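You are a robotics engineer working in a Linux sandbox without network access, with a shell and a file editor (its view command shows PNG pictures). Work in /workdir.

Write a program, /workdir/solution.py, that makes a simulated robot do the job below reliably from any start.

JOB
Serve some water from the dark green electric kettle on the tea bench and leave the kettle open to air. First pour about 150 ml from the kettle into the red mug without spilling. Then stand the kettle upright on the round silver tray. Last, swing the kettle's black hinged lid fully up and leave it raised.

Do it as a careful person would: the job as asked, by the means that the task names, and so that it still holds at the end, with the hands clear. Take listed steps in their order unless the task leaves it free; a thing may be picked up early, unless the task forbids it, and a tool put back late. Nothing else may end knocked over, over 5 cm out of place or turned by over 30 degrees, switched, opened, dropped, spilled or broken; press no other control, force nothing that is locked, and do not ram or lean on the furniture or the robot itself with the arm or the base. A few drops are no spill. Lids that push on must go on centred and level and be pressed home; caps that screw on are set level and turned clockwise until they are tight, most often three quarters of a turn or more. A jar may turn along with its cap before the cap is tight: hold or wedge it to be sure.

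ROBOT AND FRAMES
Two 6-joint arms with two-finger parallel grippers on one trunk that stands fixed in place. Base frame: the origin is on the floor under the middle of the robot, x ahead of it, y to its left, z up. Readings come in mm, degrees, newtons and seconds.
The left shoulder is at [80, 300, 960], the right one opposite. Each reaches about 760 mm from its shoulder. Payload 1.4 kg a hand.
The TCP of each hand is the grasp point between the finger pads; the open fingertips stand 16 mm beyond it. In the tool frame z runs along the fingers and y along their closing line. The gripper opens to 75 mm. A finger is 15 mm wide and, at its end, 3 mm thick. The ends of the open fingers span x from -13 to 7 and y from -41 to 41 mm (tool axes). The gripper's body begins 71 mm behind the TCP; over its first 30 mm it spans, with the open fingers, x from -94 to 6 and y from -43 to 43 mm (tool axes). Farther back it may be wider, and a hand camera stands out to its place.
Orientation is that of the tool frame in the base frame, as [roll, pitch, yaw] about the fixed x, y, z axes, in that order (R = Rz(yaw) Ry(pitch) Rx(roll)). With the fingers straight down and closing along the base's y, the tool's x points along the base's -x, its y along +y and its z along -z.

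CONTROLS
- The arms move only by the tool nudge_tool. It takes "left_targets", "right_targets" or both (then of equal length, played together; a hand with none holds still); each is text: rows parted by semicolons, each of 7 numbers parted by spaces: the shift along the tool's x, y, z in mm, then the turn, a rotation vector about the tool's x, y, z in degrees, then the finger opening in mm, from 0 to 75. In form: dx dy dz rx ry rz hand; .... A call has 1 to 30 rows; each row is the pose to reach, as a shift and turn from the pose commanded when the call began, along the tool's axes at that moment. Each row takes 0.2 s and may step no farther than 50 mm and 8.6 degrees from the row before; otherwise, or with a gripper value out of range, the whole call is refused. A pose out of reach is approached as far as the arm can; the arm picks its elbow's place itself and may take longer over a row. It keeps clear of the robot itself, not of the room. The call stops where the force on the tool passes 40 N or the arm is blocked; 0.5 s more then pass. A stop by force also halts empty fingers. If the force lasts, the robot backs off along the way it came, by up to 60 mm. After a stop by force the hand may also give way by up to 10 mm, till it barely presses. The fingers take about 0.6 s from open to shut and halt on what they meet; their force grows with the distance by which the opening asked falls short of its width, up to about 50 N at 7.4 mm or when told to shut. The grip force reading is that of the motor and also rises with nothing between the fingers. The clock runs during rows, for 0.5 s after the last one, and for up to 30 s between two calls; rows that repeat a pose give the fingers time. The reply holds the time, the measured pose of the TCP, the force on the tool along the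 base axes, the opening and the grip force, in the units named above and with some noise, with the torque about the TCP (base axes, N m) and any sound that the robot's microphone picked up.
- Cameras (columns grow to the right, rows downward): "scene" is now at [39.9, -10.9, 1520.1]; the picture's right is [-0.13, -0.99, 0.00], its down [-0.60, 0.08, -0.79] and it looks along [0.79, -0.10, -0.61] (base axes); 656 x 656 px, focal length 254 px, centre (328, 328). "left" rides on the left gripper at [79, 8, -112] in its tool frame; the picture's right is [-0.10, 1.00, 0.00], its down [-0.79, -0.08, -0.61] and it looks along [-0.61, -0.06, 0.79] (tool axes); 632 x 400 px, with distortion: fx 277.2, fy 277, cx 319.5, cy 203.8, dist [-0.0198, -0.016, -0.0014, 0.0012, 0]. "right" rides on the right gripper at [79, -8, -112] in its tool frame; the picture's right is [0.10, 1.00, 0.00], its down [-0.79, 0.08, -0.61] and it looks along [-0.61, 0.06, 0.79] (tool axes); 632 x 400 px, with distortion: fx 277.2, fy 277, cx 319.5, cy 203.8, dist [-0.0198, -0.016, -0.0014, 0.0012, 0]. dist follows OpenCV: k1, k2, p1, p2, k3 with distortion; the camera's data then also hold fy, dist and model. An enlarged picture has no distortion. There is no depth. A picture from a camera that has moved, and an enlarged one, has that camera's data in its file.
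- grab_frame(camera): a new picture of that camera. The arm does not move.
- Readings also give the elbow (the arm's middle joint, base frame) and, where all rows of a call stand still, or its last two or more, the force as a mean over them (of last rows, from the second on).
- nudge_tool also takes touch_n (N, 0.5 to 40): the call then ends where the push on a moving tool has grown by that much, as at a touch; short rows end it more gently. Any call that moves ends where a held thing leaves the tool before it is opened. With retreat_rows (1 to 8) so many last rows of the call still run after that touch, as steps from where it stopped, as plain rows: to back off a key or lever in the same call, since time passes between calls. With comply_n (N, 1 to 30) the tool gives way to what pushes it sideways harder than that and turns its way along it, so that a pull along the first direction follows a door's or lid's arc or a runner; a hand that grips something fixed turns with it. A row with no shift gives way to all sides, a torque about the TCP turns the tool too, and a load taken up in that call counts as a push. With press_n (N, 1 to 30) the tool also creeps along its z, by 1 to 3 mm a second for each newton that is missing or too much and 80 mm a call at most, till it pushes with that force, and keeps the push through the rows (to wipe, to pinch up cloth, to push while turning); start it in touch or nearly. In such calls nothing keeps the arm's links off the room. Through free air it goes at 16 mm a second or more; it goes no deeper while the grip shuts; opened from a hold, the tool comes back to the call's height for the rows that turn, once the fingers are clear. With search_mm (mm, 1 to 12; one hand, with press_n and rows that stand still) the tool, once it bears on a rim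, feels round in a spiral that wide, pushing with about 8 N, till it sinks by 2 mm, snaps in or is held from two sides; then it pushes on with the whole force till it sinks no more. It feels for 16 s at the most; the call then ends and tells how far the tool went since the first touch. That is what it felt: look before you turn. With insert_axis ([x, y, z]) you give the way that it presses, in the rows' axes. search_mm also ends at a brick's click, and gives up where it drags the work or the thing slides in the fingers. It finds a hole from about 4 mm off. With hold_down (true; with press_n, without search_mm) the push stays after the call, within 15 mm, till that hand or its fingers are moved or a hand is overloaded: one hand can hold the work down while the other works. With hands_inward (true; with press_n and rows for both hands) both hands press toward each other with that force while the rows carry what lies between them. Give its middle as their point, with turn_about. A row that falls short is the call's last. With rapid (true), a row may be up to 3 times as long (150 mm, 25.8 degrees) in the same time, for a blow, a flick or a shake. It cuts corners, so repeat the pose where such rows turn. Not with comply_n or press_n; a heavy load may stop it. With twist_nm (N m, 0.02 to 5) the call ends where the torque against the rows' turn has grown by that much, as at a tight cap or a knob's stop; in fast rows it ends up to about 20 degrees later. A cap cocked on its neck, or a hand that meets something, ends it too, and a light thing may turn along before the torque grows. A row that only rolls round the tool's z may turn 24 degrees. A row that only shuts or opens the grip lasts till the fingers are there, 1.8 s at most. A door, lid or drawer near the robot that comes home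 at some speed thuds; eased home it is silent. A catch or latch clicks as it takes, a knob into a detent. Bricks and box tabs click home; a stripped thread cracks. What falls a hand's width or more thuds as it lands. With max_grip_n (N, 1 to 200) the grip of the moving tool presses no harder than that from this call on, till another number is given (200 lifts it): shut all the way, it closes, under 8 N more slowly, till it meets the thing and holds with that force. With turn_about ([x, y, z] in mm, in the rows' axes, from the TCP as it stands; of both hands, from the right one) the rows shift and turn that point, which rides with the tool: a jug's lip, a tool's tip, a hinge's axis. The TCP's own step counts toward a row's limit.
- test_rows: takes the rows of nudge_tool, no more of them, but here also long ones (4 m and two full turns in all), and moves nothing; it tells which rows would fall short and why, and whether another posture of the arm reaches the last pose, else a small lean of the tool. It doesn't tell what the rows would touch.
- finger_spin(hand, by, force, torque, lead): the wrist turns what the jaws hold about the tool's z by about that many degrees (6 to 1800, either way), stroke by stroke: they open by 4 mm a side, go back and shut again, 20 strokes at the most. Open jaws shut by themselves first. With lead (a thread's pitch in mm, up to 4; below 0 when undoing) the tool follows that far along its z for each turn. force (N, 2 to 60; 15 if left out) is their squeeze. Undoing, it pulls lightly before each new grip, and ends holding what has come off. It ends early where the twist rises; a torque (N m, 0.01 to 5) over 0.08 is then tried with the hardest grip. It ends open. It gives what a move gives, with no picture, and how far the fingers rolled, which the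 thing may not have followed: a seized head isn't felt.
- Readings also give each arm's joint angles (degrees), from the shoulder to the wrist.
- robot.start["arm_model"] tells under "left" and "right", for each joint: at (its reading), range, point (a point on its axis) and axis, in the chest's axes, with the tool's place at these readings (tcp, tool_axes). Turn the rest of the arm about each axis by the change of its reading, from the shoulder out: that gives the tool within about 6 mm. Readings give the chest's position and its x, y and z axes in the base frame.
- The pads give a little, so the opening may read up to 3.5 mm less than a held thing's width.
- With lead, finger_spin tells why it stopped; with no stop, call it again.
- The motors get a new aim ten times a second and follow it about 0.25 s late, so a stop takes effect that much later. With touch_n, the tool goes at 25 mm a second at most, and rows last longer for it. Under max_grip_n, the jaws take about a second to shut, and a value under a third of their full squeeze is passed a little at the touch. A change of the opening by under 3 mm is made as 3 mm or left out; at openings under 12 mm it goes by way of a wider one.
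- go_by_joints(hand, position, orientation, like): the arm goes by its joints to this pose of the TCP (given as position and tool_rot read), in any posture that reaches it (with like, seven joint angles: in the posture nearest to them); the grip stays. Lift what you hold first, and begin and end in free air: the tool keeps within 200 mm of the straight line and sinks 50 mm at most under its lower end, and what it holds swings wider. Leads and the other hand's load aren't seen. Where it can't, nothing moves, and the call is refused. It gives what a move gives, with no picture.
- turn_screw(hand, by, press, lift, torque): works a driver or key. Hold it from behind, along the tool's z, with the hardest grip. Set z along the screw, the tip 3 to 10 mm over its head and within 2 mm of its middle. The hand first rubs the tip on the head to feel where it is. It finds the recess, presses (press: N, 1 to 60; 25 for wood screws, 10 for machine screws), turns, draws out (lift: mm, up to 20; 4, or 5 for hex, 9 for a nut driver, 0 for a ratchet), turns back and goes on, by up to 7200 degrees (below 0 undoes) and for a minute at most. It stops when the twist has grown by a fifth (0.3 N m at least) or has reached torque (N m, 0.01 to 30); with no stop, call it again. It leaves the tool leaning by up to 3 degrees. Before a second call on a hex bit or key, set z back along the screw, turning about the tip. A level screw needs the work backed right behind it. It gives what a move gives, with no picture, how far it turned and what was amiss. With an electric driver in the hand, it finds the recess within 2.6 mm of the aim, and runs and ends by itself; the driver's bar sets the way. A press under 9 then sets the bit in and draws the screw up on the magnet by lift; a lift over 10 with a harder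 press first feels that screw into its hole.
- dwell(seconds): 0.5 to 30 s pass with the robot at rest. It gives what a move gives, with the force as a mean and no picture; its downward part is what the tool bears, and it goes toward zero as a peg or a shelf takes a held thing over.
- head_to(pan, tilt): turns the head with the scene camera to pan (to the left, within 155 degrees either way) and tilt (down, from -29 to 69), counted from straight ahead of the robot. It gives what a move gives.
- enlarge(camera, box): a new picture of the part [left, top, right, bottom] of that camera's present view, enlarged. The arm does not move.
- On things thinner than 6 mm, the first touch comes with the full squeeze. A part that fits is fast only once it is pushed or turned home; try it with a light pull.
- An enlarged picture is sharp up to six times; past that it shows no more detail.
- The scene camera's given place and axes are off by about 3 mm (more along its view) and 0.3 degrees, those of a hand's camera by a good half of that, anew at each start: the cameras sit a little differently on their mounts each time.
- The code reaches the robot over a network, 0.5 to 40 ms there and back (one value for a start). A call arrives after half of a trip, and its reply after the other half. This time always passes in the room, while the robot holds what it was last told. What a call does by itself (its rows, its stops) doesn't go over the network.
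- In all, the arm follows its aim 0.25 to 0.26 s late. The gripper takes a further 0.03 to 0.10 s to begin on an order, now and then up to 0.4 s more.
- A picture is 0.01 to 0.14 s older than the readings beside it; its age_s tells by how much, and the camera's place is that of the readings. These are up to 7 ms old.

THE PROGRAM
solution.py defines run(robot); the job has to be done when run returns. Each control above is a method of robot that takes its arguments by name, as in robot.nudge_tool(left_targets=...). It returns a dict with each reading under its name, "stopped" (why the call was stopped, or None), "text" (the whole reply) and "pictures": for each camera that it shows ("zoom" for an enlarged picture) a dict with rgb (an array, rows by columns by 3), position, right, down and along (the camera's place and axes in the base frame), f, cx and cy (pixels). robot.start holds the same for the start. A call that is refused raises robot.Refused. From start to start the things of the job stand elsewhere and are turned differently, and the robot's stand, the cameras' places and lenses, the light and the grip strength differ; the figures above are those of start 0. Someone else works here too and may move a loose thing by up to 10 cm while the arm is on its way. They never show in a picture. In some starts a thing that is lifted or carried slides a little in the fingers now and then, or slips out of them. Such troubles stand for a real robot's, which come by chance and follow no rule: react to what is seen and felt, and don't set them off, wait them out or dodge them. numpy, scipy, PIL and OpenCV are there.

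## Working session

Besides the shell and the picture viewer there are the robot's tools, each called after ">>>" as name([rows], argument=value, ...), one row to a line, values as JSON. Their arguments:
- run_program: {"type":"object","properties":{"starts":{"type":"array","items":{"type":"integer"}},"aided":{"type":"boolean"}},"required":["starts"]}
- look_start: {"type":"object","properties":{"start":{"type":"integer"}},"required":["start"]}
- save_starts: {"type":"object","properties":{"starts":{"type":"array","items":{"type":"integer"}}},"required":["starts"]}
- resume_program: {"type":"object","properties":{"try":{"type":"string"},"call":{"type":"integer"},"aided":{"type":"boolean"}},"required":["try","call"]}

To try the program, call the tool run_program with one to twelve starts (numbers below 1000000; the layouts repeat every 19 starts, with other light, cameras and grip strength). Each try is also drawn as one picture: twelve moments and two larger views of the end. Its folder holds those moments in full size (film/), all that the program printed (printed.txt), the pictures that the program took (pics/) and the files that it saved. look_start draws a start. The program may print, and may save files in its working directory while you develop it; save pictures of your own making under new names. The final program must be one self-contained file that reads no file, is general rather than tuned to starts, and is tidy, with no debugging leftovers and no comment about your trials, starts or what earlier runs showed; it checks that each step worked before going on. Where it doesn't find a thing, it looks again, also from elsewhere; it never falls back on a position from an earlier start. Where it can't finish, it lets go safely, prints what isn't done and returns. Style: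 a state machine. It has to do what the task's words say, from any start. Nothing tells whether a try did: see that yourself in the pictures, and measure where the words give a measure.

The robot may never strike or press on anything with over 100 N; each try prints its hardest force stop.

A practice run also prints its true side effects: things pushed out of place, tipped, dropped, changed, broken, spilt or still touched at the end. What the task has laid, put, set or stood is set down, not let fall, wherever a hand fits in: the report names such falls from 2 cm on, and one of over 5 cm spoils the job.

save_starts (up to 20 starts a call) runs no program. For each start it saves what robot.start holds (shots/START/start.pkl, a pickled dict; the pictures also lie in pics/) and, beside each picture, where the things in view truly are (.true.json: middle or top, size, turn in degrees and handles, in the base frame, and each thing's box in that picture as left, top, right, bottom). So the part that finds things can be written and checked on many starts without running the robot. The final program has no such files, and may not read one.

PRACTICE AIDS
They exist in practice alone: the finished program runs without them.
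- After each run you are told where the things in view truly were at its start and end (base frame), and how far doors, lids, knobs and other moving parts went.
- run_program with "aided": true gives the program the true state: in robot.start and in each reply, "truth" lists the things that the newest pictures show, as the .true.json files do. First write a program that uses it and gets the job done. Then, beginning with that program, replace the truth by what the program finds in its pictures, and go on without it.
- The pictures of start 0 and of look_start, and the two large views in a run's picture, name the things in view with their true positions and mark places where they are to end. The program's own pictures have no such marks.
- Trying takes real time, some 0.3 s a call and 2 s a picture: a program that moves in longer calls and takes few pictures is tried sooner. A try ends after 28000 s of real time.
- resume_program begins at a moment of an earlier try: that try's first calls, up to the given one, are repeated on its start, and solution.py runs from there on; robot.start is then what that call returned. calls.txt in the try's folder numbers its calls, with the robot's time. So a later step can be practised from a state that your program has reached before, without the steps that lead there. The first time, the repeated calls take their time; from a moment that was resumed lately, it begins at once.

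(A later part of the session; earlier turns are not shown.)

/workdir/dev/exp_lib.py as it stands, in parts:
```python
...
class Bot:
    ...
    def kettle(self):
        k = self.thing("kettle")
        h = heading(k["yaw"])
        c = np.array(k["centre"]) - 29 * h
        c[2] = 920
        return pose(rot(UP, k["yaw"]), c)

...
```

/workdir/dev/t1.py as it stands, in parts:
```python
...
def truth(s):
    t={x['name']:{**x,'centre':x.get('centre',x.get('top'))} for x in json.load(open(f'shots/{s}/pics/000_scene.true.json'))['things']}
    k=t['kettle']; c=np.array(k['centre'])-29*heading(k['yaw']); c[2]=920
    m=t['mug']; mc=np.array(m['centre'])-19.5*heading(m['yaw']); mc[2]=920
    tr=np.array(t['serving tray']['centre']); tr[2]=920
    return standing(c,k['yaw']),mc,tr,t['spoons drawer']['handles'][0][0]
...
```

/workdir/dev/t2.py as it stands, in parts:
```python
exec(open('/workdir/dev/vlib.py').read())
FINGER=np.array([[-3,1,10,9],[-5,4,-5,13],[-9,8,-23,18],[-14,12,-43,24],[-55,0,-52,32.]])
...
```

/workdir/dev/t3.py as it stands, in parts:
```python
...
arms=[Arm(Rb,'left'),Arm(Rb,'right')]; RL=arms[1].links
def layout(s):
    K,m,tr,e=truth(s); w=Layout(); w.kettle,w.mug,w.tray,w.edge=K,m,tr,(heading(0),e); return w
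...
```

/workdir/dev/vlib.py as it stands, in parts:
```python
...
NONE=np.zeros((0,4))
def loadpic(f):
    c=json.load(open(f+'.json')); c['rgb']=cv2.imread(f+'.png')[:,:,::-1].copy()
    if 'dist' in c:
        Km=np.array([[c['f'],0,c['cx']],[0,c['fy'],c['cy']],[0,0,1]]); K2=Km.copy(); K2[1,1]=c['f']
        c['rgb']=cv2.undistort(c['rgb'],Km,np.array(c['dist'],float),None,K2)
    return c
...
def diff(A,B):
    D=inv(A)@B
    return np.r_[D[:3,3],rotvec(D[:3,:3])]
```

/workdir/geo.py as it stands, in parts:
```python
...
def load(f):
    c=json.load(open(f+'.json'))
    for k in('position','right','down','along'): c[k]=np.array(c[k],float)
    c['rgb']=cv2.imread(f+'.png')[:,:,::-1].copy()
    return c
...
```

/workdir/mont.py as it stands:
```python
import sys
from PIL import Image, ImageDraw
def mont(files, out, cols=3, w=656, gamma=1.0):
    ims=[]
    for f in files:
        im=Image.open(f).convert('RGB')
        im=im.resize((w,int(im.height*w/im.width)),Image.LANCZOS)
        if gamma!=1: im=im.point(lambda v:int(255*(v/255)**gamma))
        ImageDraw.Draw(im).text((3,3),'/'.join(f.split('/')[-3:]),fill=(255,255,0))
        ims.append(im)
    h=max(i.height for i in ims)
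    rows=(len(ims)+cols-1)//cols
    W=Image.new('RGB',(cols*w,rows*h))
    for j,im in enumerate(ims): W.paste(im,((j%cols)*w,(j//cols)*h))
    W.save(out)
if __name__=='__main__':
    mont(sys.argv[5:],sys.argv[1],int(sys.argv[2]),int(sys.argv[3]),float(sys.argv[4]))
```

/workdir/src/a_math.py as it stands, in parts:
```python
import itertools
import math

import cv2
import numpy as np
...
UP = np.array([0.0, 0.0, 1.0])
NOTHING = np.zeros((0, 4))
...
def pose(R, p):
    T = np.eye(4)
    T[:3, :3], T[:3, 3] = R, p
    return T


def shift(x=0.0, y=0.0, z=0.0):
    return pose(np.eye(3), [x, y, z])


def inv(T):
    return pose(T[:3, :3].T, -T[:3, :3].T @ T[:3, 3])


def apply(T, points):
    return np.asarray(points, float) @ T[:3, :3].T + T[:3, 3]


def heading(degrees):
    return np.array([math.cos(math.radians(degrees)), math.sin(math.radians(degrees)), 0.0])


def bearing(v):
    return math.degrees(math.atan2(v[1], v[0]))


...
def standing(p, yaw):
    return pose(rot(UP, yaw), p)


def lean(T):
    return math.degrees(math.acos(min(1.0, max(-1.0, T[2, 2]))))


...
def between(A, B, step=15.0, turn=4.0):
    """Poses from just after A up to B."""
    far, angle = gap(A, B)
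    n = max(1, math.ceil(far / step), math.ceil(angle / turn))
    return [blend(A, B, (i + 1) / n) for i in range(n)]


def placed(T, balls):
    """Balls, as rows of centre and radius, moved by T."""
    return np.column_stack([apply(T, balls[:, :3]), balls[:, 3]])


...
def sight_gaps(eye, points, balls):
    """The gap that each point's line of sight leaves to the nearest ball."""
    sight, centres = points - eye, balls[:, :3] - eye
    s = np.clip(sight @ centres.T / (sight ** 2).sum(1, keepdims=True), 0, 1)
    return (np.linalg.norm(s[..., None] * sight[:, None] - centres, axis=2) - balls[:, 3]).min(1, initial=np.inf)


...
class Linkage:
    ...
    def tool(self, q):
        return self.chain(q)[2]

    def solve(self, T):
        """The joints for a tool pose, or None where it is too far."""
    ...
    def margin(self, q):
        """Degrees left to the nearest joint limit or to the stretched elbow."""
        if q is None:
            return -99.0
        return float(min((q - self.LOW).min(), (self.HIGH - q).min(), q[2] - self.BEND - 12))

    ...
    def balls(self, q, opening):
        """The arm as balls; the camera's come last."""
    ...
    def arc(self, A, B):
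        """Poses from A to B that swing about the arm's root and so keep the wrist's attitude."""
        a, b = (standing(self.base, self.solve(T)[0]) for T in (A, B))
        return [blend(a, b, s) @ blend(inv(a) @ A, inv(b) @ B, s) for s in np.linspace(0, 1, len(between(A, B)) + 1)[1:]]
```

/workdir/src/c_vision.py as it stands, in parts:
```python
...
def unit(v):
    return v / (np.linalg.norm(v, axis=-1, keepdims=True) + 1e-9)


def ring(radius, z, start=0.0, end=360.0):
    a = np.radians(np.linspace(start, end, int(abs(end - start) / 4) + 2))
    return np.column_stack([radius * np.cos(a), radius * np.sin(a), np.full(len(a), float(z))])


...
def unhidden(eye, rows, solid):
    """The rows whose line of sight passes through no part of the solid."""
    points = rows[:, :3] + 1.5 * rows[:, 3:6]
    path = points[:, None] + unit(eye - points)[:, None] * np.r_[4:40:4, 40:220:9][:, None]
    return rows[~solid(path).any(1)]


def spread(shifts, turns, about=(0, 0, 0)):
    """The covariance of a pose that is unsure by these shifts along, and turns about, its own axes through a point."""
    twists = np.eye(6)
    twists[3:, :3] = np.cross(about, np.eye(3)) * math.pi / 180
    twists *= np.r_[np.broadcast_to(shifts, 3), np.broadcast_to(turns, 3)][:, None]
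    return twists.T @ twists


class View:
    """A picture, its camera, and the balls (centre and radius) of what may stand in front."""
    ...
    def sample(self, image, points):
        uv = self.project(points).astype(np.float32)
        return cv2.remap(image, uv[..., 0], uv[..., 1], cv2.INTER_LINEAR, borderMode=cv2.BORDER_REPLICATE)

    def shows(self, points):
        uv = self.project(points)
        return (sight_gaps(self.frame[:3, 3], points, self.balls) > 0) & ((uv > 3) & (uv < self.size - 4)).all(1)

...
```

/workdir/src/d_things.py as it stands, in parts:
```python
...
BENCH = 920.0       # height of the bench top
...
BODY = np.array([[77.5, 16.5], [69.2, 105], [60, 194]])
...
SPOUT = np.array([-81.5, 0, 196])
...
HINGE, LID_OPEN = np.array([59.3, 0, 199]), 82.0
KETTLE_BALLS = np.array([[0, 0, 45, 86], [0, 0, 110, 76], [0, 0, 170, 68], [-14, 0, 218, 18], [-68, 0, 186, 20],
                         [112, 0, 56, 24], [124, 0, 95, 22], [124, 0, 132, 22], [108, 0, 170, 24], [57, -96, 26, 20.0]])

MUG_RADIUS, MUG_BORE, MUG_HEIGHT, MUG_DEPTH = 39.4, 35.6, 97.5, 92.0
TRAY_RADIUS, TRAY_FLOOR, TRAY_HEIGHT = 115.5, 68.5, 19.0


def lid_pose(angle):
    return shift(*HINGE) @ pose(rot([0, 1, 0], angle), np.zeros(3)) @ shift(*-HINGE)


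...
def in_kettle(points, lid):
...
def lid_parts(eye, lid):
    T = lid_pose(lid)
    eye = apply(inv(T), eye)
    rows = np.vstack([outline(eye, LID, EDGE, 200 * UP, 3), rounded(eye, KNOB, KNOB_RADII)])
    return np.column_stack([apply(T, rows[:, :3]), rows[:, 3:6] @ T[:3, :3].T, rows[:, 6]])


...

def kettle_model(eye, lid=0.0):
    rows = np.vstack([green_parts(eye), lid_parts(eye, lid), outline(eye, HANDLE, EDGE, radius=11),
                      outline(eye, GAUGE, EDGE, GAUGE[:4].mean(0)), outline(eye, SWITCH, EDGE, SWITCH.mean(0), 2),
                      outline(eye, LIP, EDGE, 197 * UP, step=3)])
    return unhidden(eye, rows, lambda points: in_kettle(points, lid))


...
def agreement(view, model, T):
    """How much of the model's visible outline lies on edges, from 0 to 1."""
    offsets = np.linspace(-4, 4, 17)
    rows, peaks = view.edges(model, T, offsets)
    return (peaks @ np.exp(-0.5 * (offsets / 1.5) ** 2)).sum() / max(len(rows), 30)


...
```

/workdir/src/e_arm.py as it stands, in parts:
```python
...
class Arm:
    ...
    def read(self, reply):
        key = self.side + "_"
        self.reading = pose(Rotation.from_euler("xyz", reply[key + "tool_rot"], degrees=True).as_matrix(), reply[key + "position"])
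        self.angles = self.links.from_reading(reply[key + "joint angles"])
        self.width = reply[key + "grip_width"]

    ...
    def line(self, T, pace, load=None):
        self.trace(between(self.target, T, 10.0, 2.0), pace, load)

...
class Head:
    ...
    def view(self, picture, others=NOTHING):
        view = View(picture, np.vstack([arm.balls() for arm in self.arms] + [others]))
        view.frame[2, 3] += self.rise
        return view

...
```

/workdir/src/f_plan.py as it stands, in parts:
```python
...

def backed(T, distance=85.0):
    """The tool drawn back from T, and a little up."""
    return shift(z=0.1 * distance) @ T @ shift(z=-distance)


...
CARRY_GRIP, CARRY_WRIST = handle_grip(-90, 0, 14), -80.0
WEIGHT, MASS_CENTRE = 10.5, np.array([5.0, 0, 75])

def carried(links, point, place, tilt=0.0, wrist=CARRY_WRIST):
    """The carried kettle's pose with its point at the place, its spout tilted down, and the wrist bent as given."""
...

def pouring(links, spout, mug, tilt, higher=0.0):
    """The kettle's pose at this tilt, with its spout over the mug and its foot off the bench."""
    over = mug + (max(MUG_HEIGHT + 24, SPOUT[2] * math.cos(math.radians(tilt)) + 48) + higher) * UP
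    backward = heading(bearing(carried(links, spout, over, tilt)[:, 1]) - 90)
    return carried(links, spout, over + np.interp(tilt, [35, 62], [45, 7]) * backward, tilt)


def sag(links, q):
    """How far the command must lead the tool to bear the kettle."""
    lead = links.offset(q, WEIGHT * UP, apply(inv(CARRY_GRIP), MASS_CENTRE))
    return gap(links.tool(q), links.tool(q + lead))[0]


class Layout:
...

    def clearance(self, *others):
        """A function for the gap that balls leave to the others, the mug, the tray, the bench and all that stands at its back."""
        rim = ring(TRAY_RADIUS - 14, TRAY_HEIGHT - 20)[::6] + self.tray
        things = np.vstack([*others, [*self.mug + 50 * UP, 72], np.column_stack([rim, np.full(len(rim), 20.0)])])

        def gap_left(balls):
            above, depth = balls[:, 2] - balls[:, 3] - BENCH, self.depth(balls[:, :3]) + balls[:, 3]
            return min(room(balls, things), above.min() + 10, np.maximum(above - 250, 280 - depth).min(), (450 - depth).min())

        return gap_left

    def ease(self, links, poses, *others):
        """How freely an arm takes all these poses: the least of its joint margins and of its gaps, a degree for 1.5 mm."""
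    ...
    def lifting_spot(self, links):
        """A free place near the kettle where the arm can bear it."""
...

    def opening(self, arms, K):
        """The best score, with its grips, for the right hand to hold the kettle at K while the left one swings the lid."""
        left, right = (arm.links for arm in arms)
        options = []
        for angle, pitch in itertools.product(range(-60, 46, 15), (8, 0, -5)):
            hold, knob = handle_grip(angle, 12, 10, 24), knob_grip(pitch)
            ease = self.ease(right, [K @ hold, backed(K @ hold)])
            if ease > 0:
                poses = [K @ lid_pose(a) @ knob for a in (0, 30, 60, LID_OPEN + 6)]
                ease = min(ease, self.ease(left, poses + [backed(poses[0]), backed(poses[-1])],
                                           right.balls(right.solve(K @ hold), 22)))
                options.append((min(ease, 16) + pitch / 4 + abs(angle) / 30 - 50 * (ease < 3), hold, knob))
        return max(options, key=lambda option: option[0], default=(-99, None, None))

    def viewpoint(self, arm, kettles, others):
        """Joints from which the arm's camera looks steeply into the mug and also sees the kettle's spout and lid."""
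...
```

```bash
cd /workdir; cat > /tmp/l.py <<'E'
exec(open('/workdir/dev/t1.py').read().split("if __name__")[0])
for s in range(19):
    K,m,tr,e=truth(s); print(s,'K',K[:2,3].round(),round(bearing(K[:,0])),'mug',m[:2].round(),'tray',tr[:2].round(),'edge',e)
E
python3 /tmp/l.py; cat shots/1/pics/000_scene.true.json | head -c 2500; ls runs/022_start1/pics runs/021_start1/pics runs/020_start1/pics
```

```text
0 K [593. 154.] -174 mug [ 596. -361.] tray [ 531. -153.] edge 450.0
1 K [550. 178.] -90 mug [ 536. -327.] tray [550. -60.] edge 350.0
2 K [567. 256.] -88 mug [ 625. -318.] tray [ 572. -102.] edge 450.0
3 K [624. 216.] -179 mug [ 657. -201.] tray [611.  -8.] edge 450.0
4 K [503. 154.] 91 mug [ 565. -284.] tray [550. -60.] edge 350.0
5 K [485. 235.] -163 mug [ 520. -336.] tray [494. -93.] edge 350.0
6 K [500. 228.] -90 mug [ 491. -257.] tray [500. -10.] edge 300.0
7 K [554. 275.] -178 mug [ 580. -288.] tray [650. -60.] edge 450.0
8 K [466. 253.] 166 mug [ 484. -290.] tray [ 488. -102.] edge 350.0
9 K [444. 221.] 92 mug [ 504. -245.] tray [438. -21.] edge 350.0
10 K [531. 142.] -174 mug [ 545. -344.] tray [ 600. -110.] edge 400.0
11 K [550. 128.] -90 mug [ 516. -388.] tray [ 550. -110.] edge 350.0
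12 K [597. 184.] 176 mug [ 616. -411.] tray [ 610. -148.] edge 450.0
13 K [550. 178.] -90 mug [ 516. -333.] tray [ 426. -117.] edge 350.0
14 K [435. 216.] -95 mug [ 417. -314.] tray [422. -88.] edge 300.0
15 K [482. 154.] -178 mug [ 497. -283.] tray [550. -60.] edge 350.0
16 K [550. 178.] -90 mug [ 523. -314.] tray [550. -60.] edge 350.0
17 K [435. 220.] 169 mug [ 478. -279.] tray [500. -60.] edge 300.0
18 K [567. 232.] 164 mug [ 556. -320.] tray [597. -14.] edge 450.0
{"time_s": 0.0, "things": [{"name": "kettle", "centre": [550.0, 149.0, 1018.0], "size": [219.0, 156.0, 196.0], "yaw": -90.0, "tilt": 0, "foot_top_z": [920.0, 1116.0], "handles": [[550.0, 55.0, 1033.0]], "box": [180, 307, 291, 404]}, {"name": "mug", "centre": [531.0, -308.0, 969.0], "size": [117.0, 78.0, 98.0], "yaw": 104.0, "tilt": 0, "foot_top_z": [920.0, 1018.0], "handles": [[519.0, -258.0, 976.0]], "box": [415, 332, 466, 382]}, {"name": "serving tray", "top": [550.0, -60.0, 922.0], "size": [140.0, 140.0], "yaw": 0.0}, {"name": "kettle lid", "centre": [551.0, 177.0, 1119.0], "handles": [[550.0, 193.0, 1142.0]], "moves": "turns", "axis": [1.0, 0.0, 0.0], "pivot": [550.0, 118.0, 1119.0], "now": -0.0, "shut_open": [0.0, 82.0], "box": [193, 298, 252, 335]}, {"name": "kettle switch", "centre": [453.0, 125.0, 942.0], "handles": [[449.0, 122.0, 946.0]], "moves": "turns", "axis": [0.5, -0.87, 0.0], "pivot": [487.0, 144.0, 942.0], "now": -0.0, "shut_open": [0.0, 14.0], "box": [246, 393, 262, 412]}, {"name": "saucer", "centre": [670.0, 280.0, 928.0], "size": [112.0, 97.0, 16.0], "yaw": -115.0, "tilt": 0, "foot_top_z": [920.0, 936.0], "box": [185, 337, 196, 358]}, {"name": "spoons drawer", "centre": [528.0, 121.0, 764.0], "handles": [[350.0, 121.0, 762.0]], "moves": "slides", "axis": [-1.0, 0.0, 0.0], "now": 0.0, "shut_open":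 [0.0, 336.0], "box": [164, 459, 357, 491]}, {"name": "tokens drawer", "centre": [528.0, -330.0, 764.0], "handles": [[350.0, -330.0, 762.0]], "moves": "slides", "axis": [-1.0, 0.0, 0.0], "now": 0.0, "shut_open": [0.0, 336.0], "box": [356, 446, 539, 476]}, {"name": "tea glass", "centre": [660.0, -380.0, 966.0], "size": [62.0, 62.0, 92.0], "yaw": 150.0, "tilt": 0, "foot_top_z": [920.0, 1012.0], "box": [433, 306, 462, 335]}, {"name": "serving tray", "centre": [550.0, -60.0, 930.0], "size": [230.0, 230.0, 20.0], "yaw": 0.0, "tilt": 0, "foot_top_z": [920.0, 940.0], "box": [287, 337, 381, 408]}]}runs/020_start1/pics:
040_left.json
040_left.png
044_zoom.json
044_zoom.png
045_scene.json
045_scene.png
048_zoom.json
048_zoom.png
049_scene.json
049_scene.png
052_zoom.json
052_zoom.png
053_scene.json
053_scene.png
056_zoom.json
056_zoom.png
057_scene.json
057_scene.png
060_zoom.json
060_zoom.png
061_scene.json
061_scene.png
064_zoom.json
064_zoom.png
065_scene.json
065_scene.png
069_zoom.json
069_zoom.png
070_scene.json
070_scene.png
073_zoom.json
073_zoom.png
074_scene.json
074_scene.png
077_zoom.json
077_zoom.png
078_scene.json
078_scene.png

runs/021_start1/pics:
082_scene.json
082_scene.png
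083_left.json
083_left.png
085_zoom.json
085_zoom.png
087_zoom.json
087_zoom.png
088_scene.json
088_scene.png
090_zoom.json
090_zoom.png
092_zoom.json
092_zoom.png
093_scene.json
093_scene.png
095_zoom.json
095_zoom.png
097_zoom.json
097_zoom.png
098_scene.json
098_scene.png
100_zoom.json
100_zoom.png
102_zoom.json
102_zoom.png
103_scene.json
103_scene.png
105_zoom.json
105_zoom.png
107_zoom.json
107_zoom.png
108_scene.json
108_scene.png
110_zoom.json
110_zoom.png
112_zoom.json
112_zoom.png
113_scene.json
113_scene.png
115_zoom.json
115_zoom.png
117_zoom.json
117_zoom.png
118_scene.json
118_scene.png
120_zoom.json
120_zoom.png
122_zoom.json
122_zoom.png
123_scene.json
123_scene.png
125_zoom.json
125_zoom.png
127_zoom.json
127_zoom.png
128_scene.json
128_scene.png

runs/022_start1/pics:
134_scene.json
134_scene.png
136_left.json
136_left.png
138_zoom.json
138_zoom.png
141_zoom.json
141_zoom.png
142_scene.json
142_scene.png
144_zoom.json
144_zoom.png
146_zoom.json
146_zoom.png
147_scene.json
147_scene.png
149_zoom.json
149_zoom.png
151_zoom.json
151_zoom.png
152_scene.json
152_scene.png
154_zoom.json
154_zoom.png
156_zoom.json
156_zoom.png
157_scene.json
157_scene.png
159_zoom.json
159_zoom.png
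161_zoom.json
161_zoom.png
162_scene.json
162_scene.png
164_zoom.json
164_zoom.png
166_zoom.json
166_zoom.png
167_scene.json
167_scene.png
169_zoom.json
169_zoom.png
171_zoom.json
171_zoom.png
172_scene.json
172_scene.png
174_zoom.json
174_zoom.png
176_zoom.json
176_zoom.png
177_scene.json
177_scene.png
179_zoom.json
179_zoom.png
181_zoom.json
181_zoom.png
182_scene.json
182_scene.png
```

```bash
cd /workdir; P=runs/022_start1/pics; python3 mont.py /tmp/m.png 4 400 0.8 $P/151_zoom.png $P/159_zoom.png $P/161_zoom.png $P/166_zoom.png $P/171_zoom.png $P/174_zoom.png $P/181_zoom.png runs/023_start1/pics/188_zoom.png; cat $P/181_zoom.json
```

```text
{"position": [568.2, -38.8, 1308.2], "right": [-0.3945, -0.2049, 0.8958], "down": [-0.8927, 0.3167, -0.3207], "along": [-0.2179, -0.9261, -0.3079], "f": 934.0, "cx": 806.0, "cy": 122.1, "age_s": 0.035}
```

View /tmp/m.png

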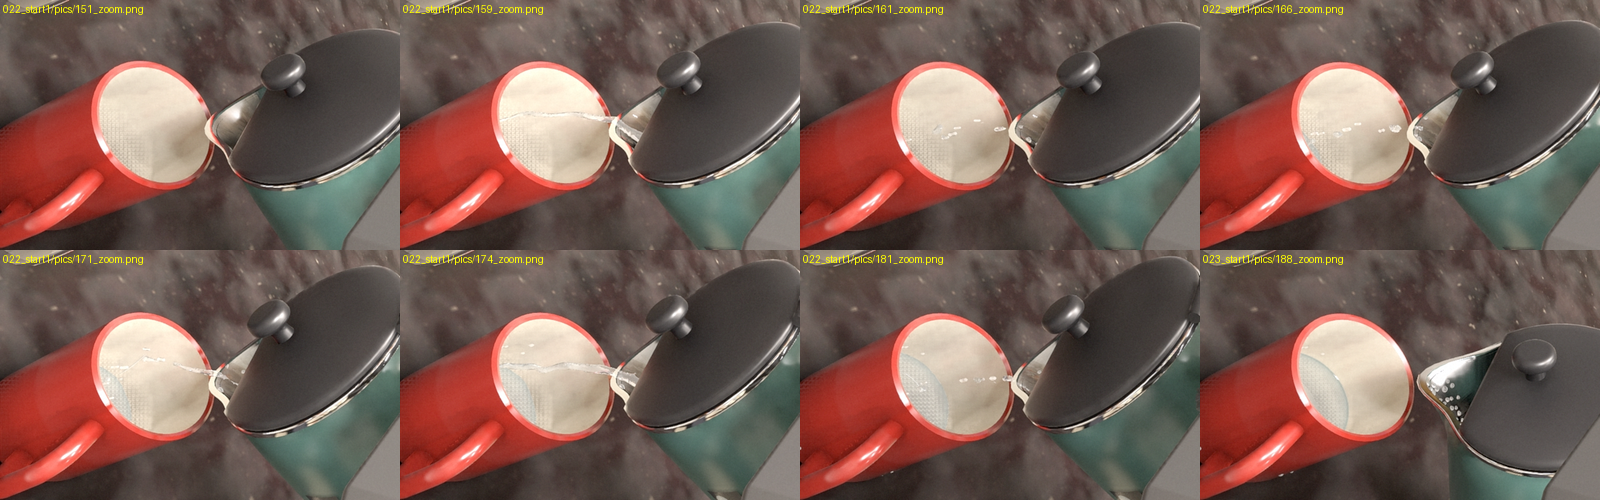

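```bash
cd /workdir; cat >> src/d_things.py <<'E'


def wall_colours(view, mug):
    """Depths below the mug's rim, and at each the blueness of the inner wall where the view shows it."""
    eye = apply(inv(mug), view.frame[:3, 3])
    depths = np.arange(4.0, MUG_DEPTH - 1)
    wall = ring(MUG_BORE, MUG_HEIGHT, bearing(eye) + 120, bearing(eye) + 240) - depths[:, None, None] * UP
    mouth = wall + (eye - wall) * ((MUG_HEIGHT - wall[..., 2:]) / (eye[2] - wall[..., 2:]))
    wall = apply(mug, wall)
    seen = (np.hypot(mouth[..., 0], mouth[..., 1]) < MUG_BORE - 1.8) & view.shows(wall.reshape(-1, 3)).reshape(wall.shape[:2])
    logs = view.sample(view.logs, wall)
    rows = np.flatnonzero(seen.sum(1) >= 6)
    return depths[rows], np.array([np.median((logs[i, :, 2] - logs[i, :, 0])[seen[i]]) for i in rows])
E
cat > dev/t5.py <<'E'
exec(open('/workdir/dev/vlib.py').read())
import matplotlib; matplotlib.use('Agg'); import matplotlib.pyplot as plt
fig,ax=plt.subplots(1,1,figsize=(12,6))
for f in ['022_start1/pics/%d_zoom'%n for n in (151,159,161,166,171,174,176,181)]+['023_start1/pics/188_zoom']:
    c=loadpic('runs/'+f); v=View(c,NONE)
    M,a,n=fit([v],mug_model,standing([536,-327,920],0),spread([25,25,25],[3,3,.01],(0,0,97)))
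    d,b=wall_colours(v,M); print(f,M[:3,3],a,n,d.max(), math.degrees(math.asin(unit(v.frame[:3,3]-apply(M,[0,0,97]))[2])))
    ax.plot(d,b,label=f[-8:])
ax.legend(); ax.grid(); fig.savefig('/tmp/m.png')
E
python3 dev/t5.py
```

```text
Traceback (most recent call last):
  File "/workdir/dev/t5.py", line 2, in <module>
    import matplotlib; matplotlib.use('Agg'); import matplotlib.pyplot as plt
    ^^^^^^^^^^^^^^^^^
ModuleNotFoundError: No module named 'matplotlib'
```

```bash
cd /workdir; cat >> dev/vlib.py <<'E'
def plot(curves,xr,yr,W=900,H=400,gx=10,gy=0.05):
    im=np.full((H,W,3),255,np.uint8)
    X=lambda x:int((x-xr[0])/(xr[1]-xr[0])*W); Y=lambda y:int(H-(y-yr[0])/(yr[1]-yr[0])*H)
    for x in np.arange(math.ceil(xr[0]/gx)*gx,xr[1],gx): cv2.line(im,(X(x),0),(X(x),H),(220,)*3); cv2.putText(im,'%g'%x,(X(x),H-4),0,.4,(0,0,0))
    for y in np.arange(math.ceil(yr[0]/gy)*gy,yr[1],gy): cv2.line(im,(0,Y(y)),(W,Y(y)),(220,)*3); cv2.putText(im,'%.2f'%y,(0,Y(y)),0,.4,(0,0,0))
    for i,(x,y) in enumerate(curves):
        col=cv2.cvtColor(np.uint8([[[int(150*i/max(1,len(curves)-1)),255,200]]]),cv2.COLOR_HSV2BGR)[0,0].tolist()
        cv2.polylines(im,[np.array([[X(a),Y(b)] for a,b in zip(x,y)],np.int32)],False,col,1,cv2.LINE_AA)
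    return im
E
cat > dev/t5.py <<'E'
exec(open('/workdir/dev/vlib.py').read())
cs=[]
for f in ['022_start1/pics/%d_zoom'%n for n in (151,159,161,166,171,174,176,181)]+['023_start1/pics/188_zoom']:
    c=loadpic('runs/'+f); v=View(c,NONE)
    M,a,n=fit([v],mug_model,standing([536,-327,920],0),spread([25,25,25],[3,3,.01],(0,0,97)))
    d,b=wall_colours(v,M); print(f,M[:3,3],a,n,d.max(), math.degrees(math.asin(unit(v.frame[:3,3]-apply(M,[0,0,97]))[2])))
    cs.append((d,b))
cv2.imwrite('/tmp/m.png',plot(cs,(0,92),(-.3,.1)))
E
python3 dev/t5.py
```

```text
022_start1/pics/151_zoom [ 546.3 -308.3  909.5] 168 190 85.0 48.03099083058786
022_start1/pics/159_zoom [ 546.2 -308.3  909.3] 161 190 85.0 48.05244812062415
022_start1/pics/161_zoom [ 546.2 -307.9  909.3] 163 190 84.0 48.042594157712294
022_start1/pics/166_zoom [ 546.2 -307.5  909.2] 165 190 84.0 48.07843446117798
022_start1/pics/171_zoom [ 546.3 -307.9  909.2] 160 190 84.0 48.08269147928971
022_start1/pics/174_zoom [ 546.3 -307.7  909.2] 164 190 83.0 48.077949250606295
022_start1/pics/176_zoom [ 546.6 -308.   909.1] 168 190 84.0 48.06990438233412
022_start1/pics/181_zoom [ 546.5 -307.9  909.2] 168 190 84.0 48.06314245482583
023_start1/pics/188_zoom [ 545.8 -308.7  909.3] 165 191 85.0 48.065078896926
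```

View /tmp/m.png

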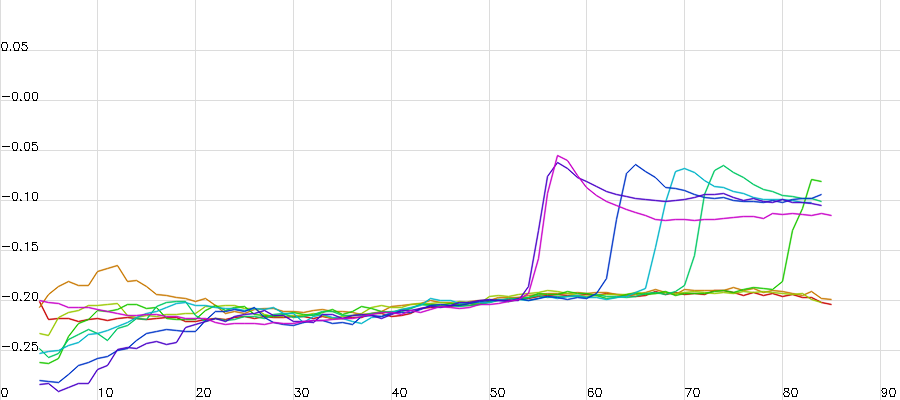

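```bash
cd /workdir; cat >> src/d_things.py <<'E'


def water_in(view, mug):
    """The least and the most water, in ml, that the view into the mug allows."""
    depths, blue = wall_colours(view, mug)
    if len(depths) < 20:
        return 0.0, math.inf
    steps = np.array([blue[i + 1:i + 4].mean() - blue[max(0, i - 4):i - 1].mean() for i in range(12, len(blue) - 2)])
    if steps.max() < 0.05:
        return 0.0, (MUG_DEPTH - depths[-4]) * ML_PER_MM
    i = 12 + steps.argmax()
    rises = np.maximum(np.diff(blue[i - 3:i + 3]), 0)
    water = (MUG_DEPTH - (depths[i - 3:i + 2] + 0.5) @ rises / rises.sum()) * ML_PER_MM
    return water, water


def best_fit(view, model, guesses, unsure, reaches=(25.0, 8.0, 3.0)):
    """The best of the fits from these guesses, or None where too little of its outline is found."""
    fits = [fit([view], model, guess, unsure, reaches) for guess in guesses]
    share, T = max(((found / max(total, 80), T) for T, found, total in fits), key=lambda result: result[0])
    return T if share > 0.5 else None


def around(T, distance):
    return [shift(*distance * heading(a)) @ T for a in (45, 135, 225, 315)]


def kettle_near(view, place, lids):
    """The pose of a standing kettle near the place."""
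    body = best_fit(view, body_model, around(shift(*place[:2], BENCH), 30), spread([25, 25, 6], [0.3, 0.3, 0.01]))
    if body is None:
        return None
    options = [(partial(kettle_model, lid=lid), standing(body[:3, 3], yaw)) for lid in lids for yaw in range(0, 360, 5)]
    options.sort(key=lambda option: -agreement(view, *option))
    return best_fit(view, options[0][0], [T for _, T in options[:3]], spread([5, 5, 6], [1, 1, 4]), (8.0, 3.0))


def lid_angle(view, kettle):
    return max(range(0, int(LID_OPEN) + 7, 2), key=lambda lid: agreement(view, partial(lid_model, lid=lid), kettle))
E
python3 - <<'E'
import re
p='/workdir/src/d_things.py'; s=open(p).read()
s=s.replace("MUG_RADIUS, MUG_BORE, MUG_HEIGHT, MUG_DEPTH = 39.4, 35.6, 97.5, 92.0\n","MUG_RADIUS, MUG_BORE, MUG_HEIGHT, MUG_DEPTH = 39.4, 35.6, 97.5, 92.0\nML_PER_MM = 3.9\n")
s=s.replace('''def kettle_model(eye, lid=0.0):''','''def lid_model(eye, lid):
    return unhidden(eye, lid_parts(eye, lid), lambda points: in_kettle(points, lid))


def kettle_model(eye, lid=0.0):''')
open(p,'w').write(s)
p='/workdir/src/a_math.py'; s=open(p).read()
s=s.replace("import math\n","import math\nfrom functools import partial\n")
open(p,'w').write(s)
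p='/workdir/src/f_plan.py'; s=open(p).read()
s=s.replace('''def backed(T, distance=85.0):
    """The tool drawn back from T, and a little up."""
    return shift(z=0.1 * distance) @ T @ shift(z=-distance)
''','''NEAR, FAR = 48.0, 88.0      # how far before a grip the hand stops to look


def backed(T, distance=FAR):
    """The tool drawn back from T, and up once the fingers are clear."""
    return shift(z=np.interp(distance, [0, NEAR, FAR], [0, 4, 30])) @ T @ shift(z=-distance)
''')
s=s.replace('''    def clearance(self, *others):''','''    def kettle_balls(self):
        lid = placed(lid_pose(self.lid), np.array([[0, 0, 200, 62.0]])) if self.lid > 4 else NOTHING
        return placed(self.kettle, np.vstack([KETTLE_BALLS, lid]))

    def on_tray(self):
        return np.linalg.norm((self.kettle[:3, 3] - self.tray)[:2]) < 35 and lean(self.kettle) < 4

    def clearance(self, *others):''')
s=s.replace('''    def opening(self, arms, K):''','''    def route(self, links, A, B):
        """Tool poses that carry the kettle from A to above B: low, but over the mug's height wherever that is near."""
        poses = []
        for T in links.arc(A, B):
            foot = apply(T @ inv(CARRY_GRIP), ring(BODY[0, 0], 0))
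            need = np.interp(np.linalg.norm((foot - self.mug)[:, :2], axis=1).min(), [170, 270], [MUG_HEIGHT + 20, LIFT])
            poses.append(shift(z=max(0.0, BENCH + need - foot[:, 2].min())) @ T)
        return between(A, poses[0]) + poses[1:]

    def opening(self, arms, K):''')
s=s.replace("WEIGHT, MASS_CENTRE = 10.5, np.array([5.0, 0, 75])","WEIGHT, MASS_CENTRE, LIFT = 10.5, np.array([5.0, 0, 75]), 48.0")
open(p,'w').write(s)
E
python3 dev/t3.py a
cat > dev/t6.py <<'E'
__name__='x'
exec(open('/workdir/dev/t3.py').read())
L=arms[0]; LL=L.links
for s in range(19):
    w=layout(s); t=time.time()
    ms=[int(RL.margin(RL.solve(pouring(RL,SPOUT,w.mug,a)@CARRY_GRIP))) for a in (35,45,55,65,80,95,110)]
    t0=[a for a,m in zip((35,45,55,65),ms) if m>6][0]
    A=shift(z=LIFT)@carried(RL,np.zeros(3),w.lifting_spot(RL))@CARRY_GRIP
    r=w.route(RL,A,pouring(RL,SPOUT,w.mug,t0)@CARRY_GRIP)
    back=w.route(RL,pouring(RL,SPOUT,w.mug,max(t0,55))@CARRY_GRIP,carried(RL,np.zeros(3),w.tray+LIFT*UP)@CARRY_GRIP)
    Ks=[r[-1]@inv(CARRY_GRIP)]+[pouring(RL,SPOUT,w.mug,a) for a in (max(t0,50),70,105,88)]
    others=np.vstack([RL.balls(RL.solve(K@CARRY_GRIP),22) for K in Ks])
    q=w.viewpoint(L,Ks,others); C=LL.tool(q)@L.mount; mouth=w.mug+MUG_HEIGHT*UP
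    g=w.clearance(others,*(placed(K,KETTLE_BALLS) for K in Ks))(LL.balls(q,0))
    vis=[]
    for K in Ks:
        P=apply(K,kettle_model(apply(inv(K),C[:3,3]))[:,:3]); loc=apply(inv(C),P)
        ok=(np.abs(loc[:,:2]/loc[:,2:])<[1.1,.7]).all(1)&(loc[:,2]>0)&(sight_gaps(C[:3,3],P,np.vstack([LL.balls(q,0)[:-3],RL.balls(RL.solve(K@CARRY_GRIP),22)]))>0)
        vis.append(int(ok.sum()))
    print(s,ms,'route',int(w.ease(RL,r)),int(w.ease(RL,back)),'q',q.round(),'elev %d dist %d gap %d'%(math.degrees(math.asin(unit(C[:3,3]-mouth)[2])),np.linalg.norm(C[:3,3]-mouth),g),vis,'%.1fs'%(time.time()-t))
E
python3 dev/t6.py
```

```text
0  l(-75,24)->[533.  84.] -101 | take wr -55 spot [533.  84.] sag 81 ease 8 0.1s ||  [-84 m3 s62: 15 (15,12) 7] [-76 m11 s71: 14 (0,12) -4]
1  | take wr -46 spot [440. 158.] sag 79 ease 8 0.0s ||  [-84 m4 s68: 16 (15,12) 0] [-76 m12 s78: 15 (15,12) 7]
2  | take wr -47 spot [537. 126.] sag 86 ease 8 0.0s ||  [-84 m3 s68: 16 (15,12) 0] [-76 m12 s78: 15 (15,12) 7]
3  l(-60,24)->[534. 216.] -93 | take wr -55 spot [534. 216.] sag 96 ease 7 0.1s ||  [-84 m3 s79: 16 (30,12) 7] [-76 m12 s89: 16 (15,12) 0]
4  l(45,24)->[479. 147.] 150 r(45,12)->[457. 142.] -142 r(-15,12)->[437. 132.] -91 | take wr -56 spot [437. 132.] sag 76 ease 8 0.3s ||  [-84 m4 s68: 16 (15,12) 0] [-76 m12 s78: 15 (15,12) 7]
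5  r(0,12)->[435. 135.] -90 | take wr -56 spot [435. 135.] sag 76 ease 7 0.1s ||  [-84 m3 s60: 14 (0,12) -4] [-76 m11 s70: 14 (0,12) -4]
6  | take wr -54 spot [390. 208.] sag 81 ease 7 0.0s ||  [-84 m4 s65: 14 (0,12) -4] [-76 m11 s75: 13 (0,12) 0]
7  l(-45,12)->[537. 164.] -109 | take wr -72 spot [537. 144.] sag 88 ease 7 0.1s ||  [-84 m4 s81: 14 (0,12) -4] [-76 m12 s91: 11 (-15,12) -4]
8  r(45,12)->[451. 188.] -142 l(-90,12)->[441. 128.] -91 | take wr -55 spot [441. 128.] sag 76 ease 8 0.2s ||  [-84 m3 s59: 11 (0,12) 0] [-76 m12 s69: 8 (-15,12) 0]
9  l(60,24)->[441. 218.] 143 r(60,12)->[441. 218.] -146 r(-15,24)->[441. 218.] -87 | take wr -56 spot [441. 218.] sag 87 ease 7 0.2s ||  [-84 m4 s59: 14 (0,12) -4] [-76 m11 s69: 14 (0,12) -4]
10  l(-75,24)->[491. 102.] -97 | take wr -55 spot [491. 102.] sag 79 ease 7 0.1s ||  [-84 m3 s71: 16 (15,12) 0] [-76 m11 s81: 14 (0,12) -4]
11  | take wr -42 spot [460. 108.] sag 76 ease 8 0.0s ||  [-84 m3 s65: 16 (15,12) 0] [-76 m11 s75: 14 (0,12) -4]
12  l(-60,12)->[537.  74.] -102 | take wr -56 spot [537.  74.] sag 81 ease 8 0.1s ||  [-84 m4 s71: 13 (15,12) -4] [-76 m12 s81: 14 (15,12) -4]
13  | take wr -46 spot [440. 118.] sag 75 ease 7 0.0s ||  [-84 m3 s54: 11 (-15,12) -4] [-76 m11 s64: 11 (-15,12) -4]
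14  | take wr -67 spot [385. 166.] sag 75 ease 7 0.0s ||  [-84 m4 s55: 12 (0,12) 0] [-76 m11 s65: 11 (-15,12) -4]
15  r(0,12)->[442. 144.] -91 | take wr -55 spot [442. 144.] sag 78 ease 7 0.1s ||  [-84 m4 s68: 11 (-15,12) -4] [-76 m12 s78: 8 (-15,12) 0]
16  | take wr -46 spot [440. 158.] sag 79 ease 8 0.0s ||  [-84 m4 s68: 16 (15,12) 0] [-76 m12 s78: 14 (0,12) -4]
17  r(30,12)->[412. 185.] -128 r(-30,12)->[402. 155.] -87 | take wr -56 spot [402. 155.] sag 76 ease 7 0.2s ||  [-84 m4 s63: 12 (0,12) 0] [-76 m11 s72: 9 (-15,12) -4]
18  l(-30,24)->[546. 218.] -125 r(-45,12)->[536. 208.] -94 | take wr -55 spot [536. 208.] sag 96 ease 8 0.2s ||  [-84 m3 s76: 16 (15,12) 0] [-76 m12 s86: 16 (15,12) 0]
0 [7, 8, 8, 8, 8, 7, -99] route 7 7 q [-56.  29.  35.  27.  10.  81.] elev 38 dist 509 gap 60 [347, 367, 275, 151, 220] 0.4s
1 [8, 8, 7, 8, 8, 8, 7] route 7 7 q [ -32.   27.   53.   47.  -35. -110.] elev 39 dist 436 gap 49 [0, 86, 157, 119, 120] 0.4sTraceback (most recent call last):
  File "/workdir/dev/t6.py", line 12, in <module>
    others=np.vstack([RL.balls(RL.solve(K@CARRY_GRIP),22) for K in Ks])
                      ~~~~~~~~^^^^^^^^^^^^^^^^^^^^^^^^^^^
  File "<string>", line 181, in balls
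  File "<string>", line 126, in chain
TypeError: 'NoneType' object is not subscriptable
```

```bash
cd /workdir; python3 - <<'E'
p='/workdir/src/f_plan.py'; s=open(p).read()
s=s.replace('''def pouring(links, spout, mug, tilt, higher=0.0):''','''def pouring(links, spout, mug, tilt, wrist):''')
s=s.replace('''+ 48) + higher) * UP''','''+ LIFT)) * UP''').replace("over = mug + (max(MUG_HEIGHT + 24, SPOUT[2] * math.cos(math.radians(tilt)) + LIFT)) * UP","over = mug + max(MUG_HEIGHT + 24, SPOUT[2] * math.cos(math.radians(tilt)) + LIFT) * UP")
s=s.replace("carried(links, spout, over, tilt)[:, 1]","carried(links, spout, over, tilt, wrist)[:, 1]").replace("* backward, tilt)","* backward, tilt, wrist)")
open(p,'w').write(s)
E
cat > dev/t7.py <<'E'
__name__='x'
exec(open('/workdir/dev/t3.py').read())
for m in ([417,-314],[340,-314],[484,-290],[536,-327],[596,-361],[625,-318],[657,-201],[616,-411],[700,-300],[750,-250],[690,-480]):
    m=np.array([*m,920.]); o=''
    for wr in (-80,-65,-50,-35):
        qs=[RL.solve(pouring(RL,SPOUT,m,a,wr)@CARRY_GRIP) for a in (35,55,80,95,104)]
        o+=' | %d '%wr+' '.join('--' if q is None else '%d/%d'%(RL.margin(q),sag(RL,q)) for q in qs)
    print(m[:2],o)
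m=np.array([596,-361,920.])
for a in (35,55,80,95,104): print(a,RL.solve(pouring(RL,SPOUT,m,a,-80)@CARRY_GRIP))
E
python3 dev/t7.py; grep -n "left_joint\|nudge" runs/022_start1/calls.txt | head -3; python3 - <<'E'
__name__='x'
import sys
exec(open('/workdir/dev/t3.py').read())
c=json.load(open('/workdir/runs/022_start1/pics/181_zoom.json'))
C=pose(np.column_stack([c['right'],c['down'],c['along']]),c['position']); print(arms[0].links.solve(C@inv(arms[0].mount)))
E
```

```text
[ 417. -314.]  | -80 8/27 8/23 7/22 8/22 8/22 | -65 23/42 23/37 22/33 22/31 13/31 | -50 29/60 38/54 37/48 23/46 14/46 | -35 30/76 42/71 38/67 23/66 14/65
[ 340. -314.]  | -80 8/21 8/18 8/17 8/17 8/16 | -65 14/36 23/31 23/28 22/26 13/25 | -50 14/52 25/47 37/43 23/40 13/39 | -35 15/67 25/64 37/61 23/59 14/58
[ 484. -290.]  | -80 8/31 7/27 7/27 8/27 8/28 | -65 23/48 22/42 23/38 22/37 13/37 | -50 38/66 37/59 37/54 23/52 14/52 | -35 45/83 51/77 38/73 23/72 14/71
[ 536. -327.]  | -80 7/35 8/31 8/31 7/33 7/33 | -65 23/52 23/46 23/42 22/42 13/42 | -50 37/70 38/64 37/59 23/58 13/58 | -35 49/88 53/82 38/79 23/78 13/77
[ 596. -361.]  | -80 8/40 8/37 8/38 8/39 7/40 | -65 22/57 23/51 23/49 22/49 13/50 | -50 38/76 37/70 37/66 23/65 14/65 | -35 52/94 53/89 38/86 23/85 14/85
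[ 625. -318.]  | -80 8/42 7/39 8/41 8/42 -- | -65 22/59 23/54 23/52 22/53 13/53 | -50 38/79 37/73 37/69 23/69 13/69 | -35 52/97 53/92 38/89 23/89 14/89
[ 657. -201.]  | -80 8/46 8/43 7/45 -- -- | -65 23/63 23/58 23/57 8/57 -- | -50 37/83 38/77 37/74 23/74 14/74 | -35 53/102 53/97 38/95 23/94 14/94
[ 616. -411.]  | -80 7/42 8/39 7/41 8/43 -- | -65 23/60 23/54 23/52 22/53 13/53 | -50 37/79 38/73 37/69 23/69 14/69 | -35 52/97 53/92 38/90 23/89 14/89
[ 700. -300.]  | -80 7/49 8/47 -- -- -- | -65 22/67 23/63 20/61 -- -- | -50 38/87 38/82 30/79 -5/77 -- | -35 52/106 53/102 35/100 17/99 4/99
[ 750. -250.]  | -80 8/55 8/54 -- -- -- | -65 23/74 23/69 -- -- -- | -50 38/94 37/89 -- -- -- | -35 53/114 36/110 -4/106 -- --
[ 690. -480.]  | -80 8/51 8/49 -- -- -- | -65 23/69 23/65 7/63 -- -- | -50 37/89 38/84 22/81 -- -- | -35 53/109 50/104 28/102 2/101 --
35 [  5.2 -15.1 116.6 -11.5 -80.  -35. ]
55 [  6.7  -0.1 101.8 -11.6 -80.  -55. ]
80 [  8.3  18.4  79.   -7.3 -80.  -80. ]
95 [  9.4  31.9  57.2   0.9 -80.  -95. ]
104 [  10.    42.8   39.3    7.9  -80.  -104. ]
1:1 3.6 s nudge_tool
2:2 7.2 s nudge_tool
5:5 10.2 s nudge_tool
[-40.5  45.9  29.2  17.9 -27.4 112. ]
```

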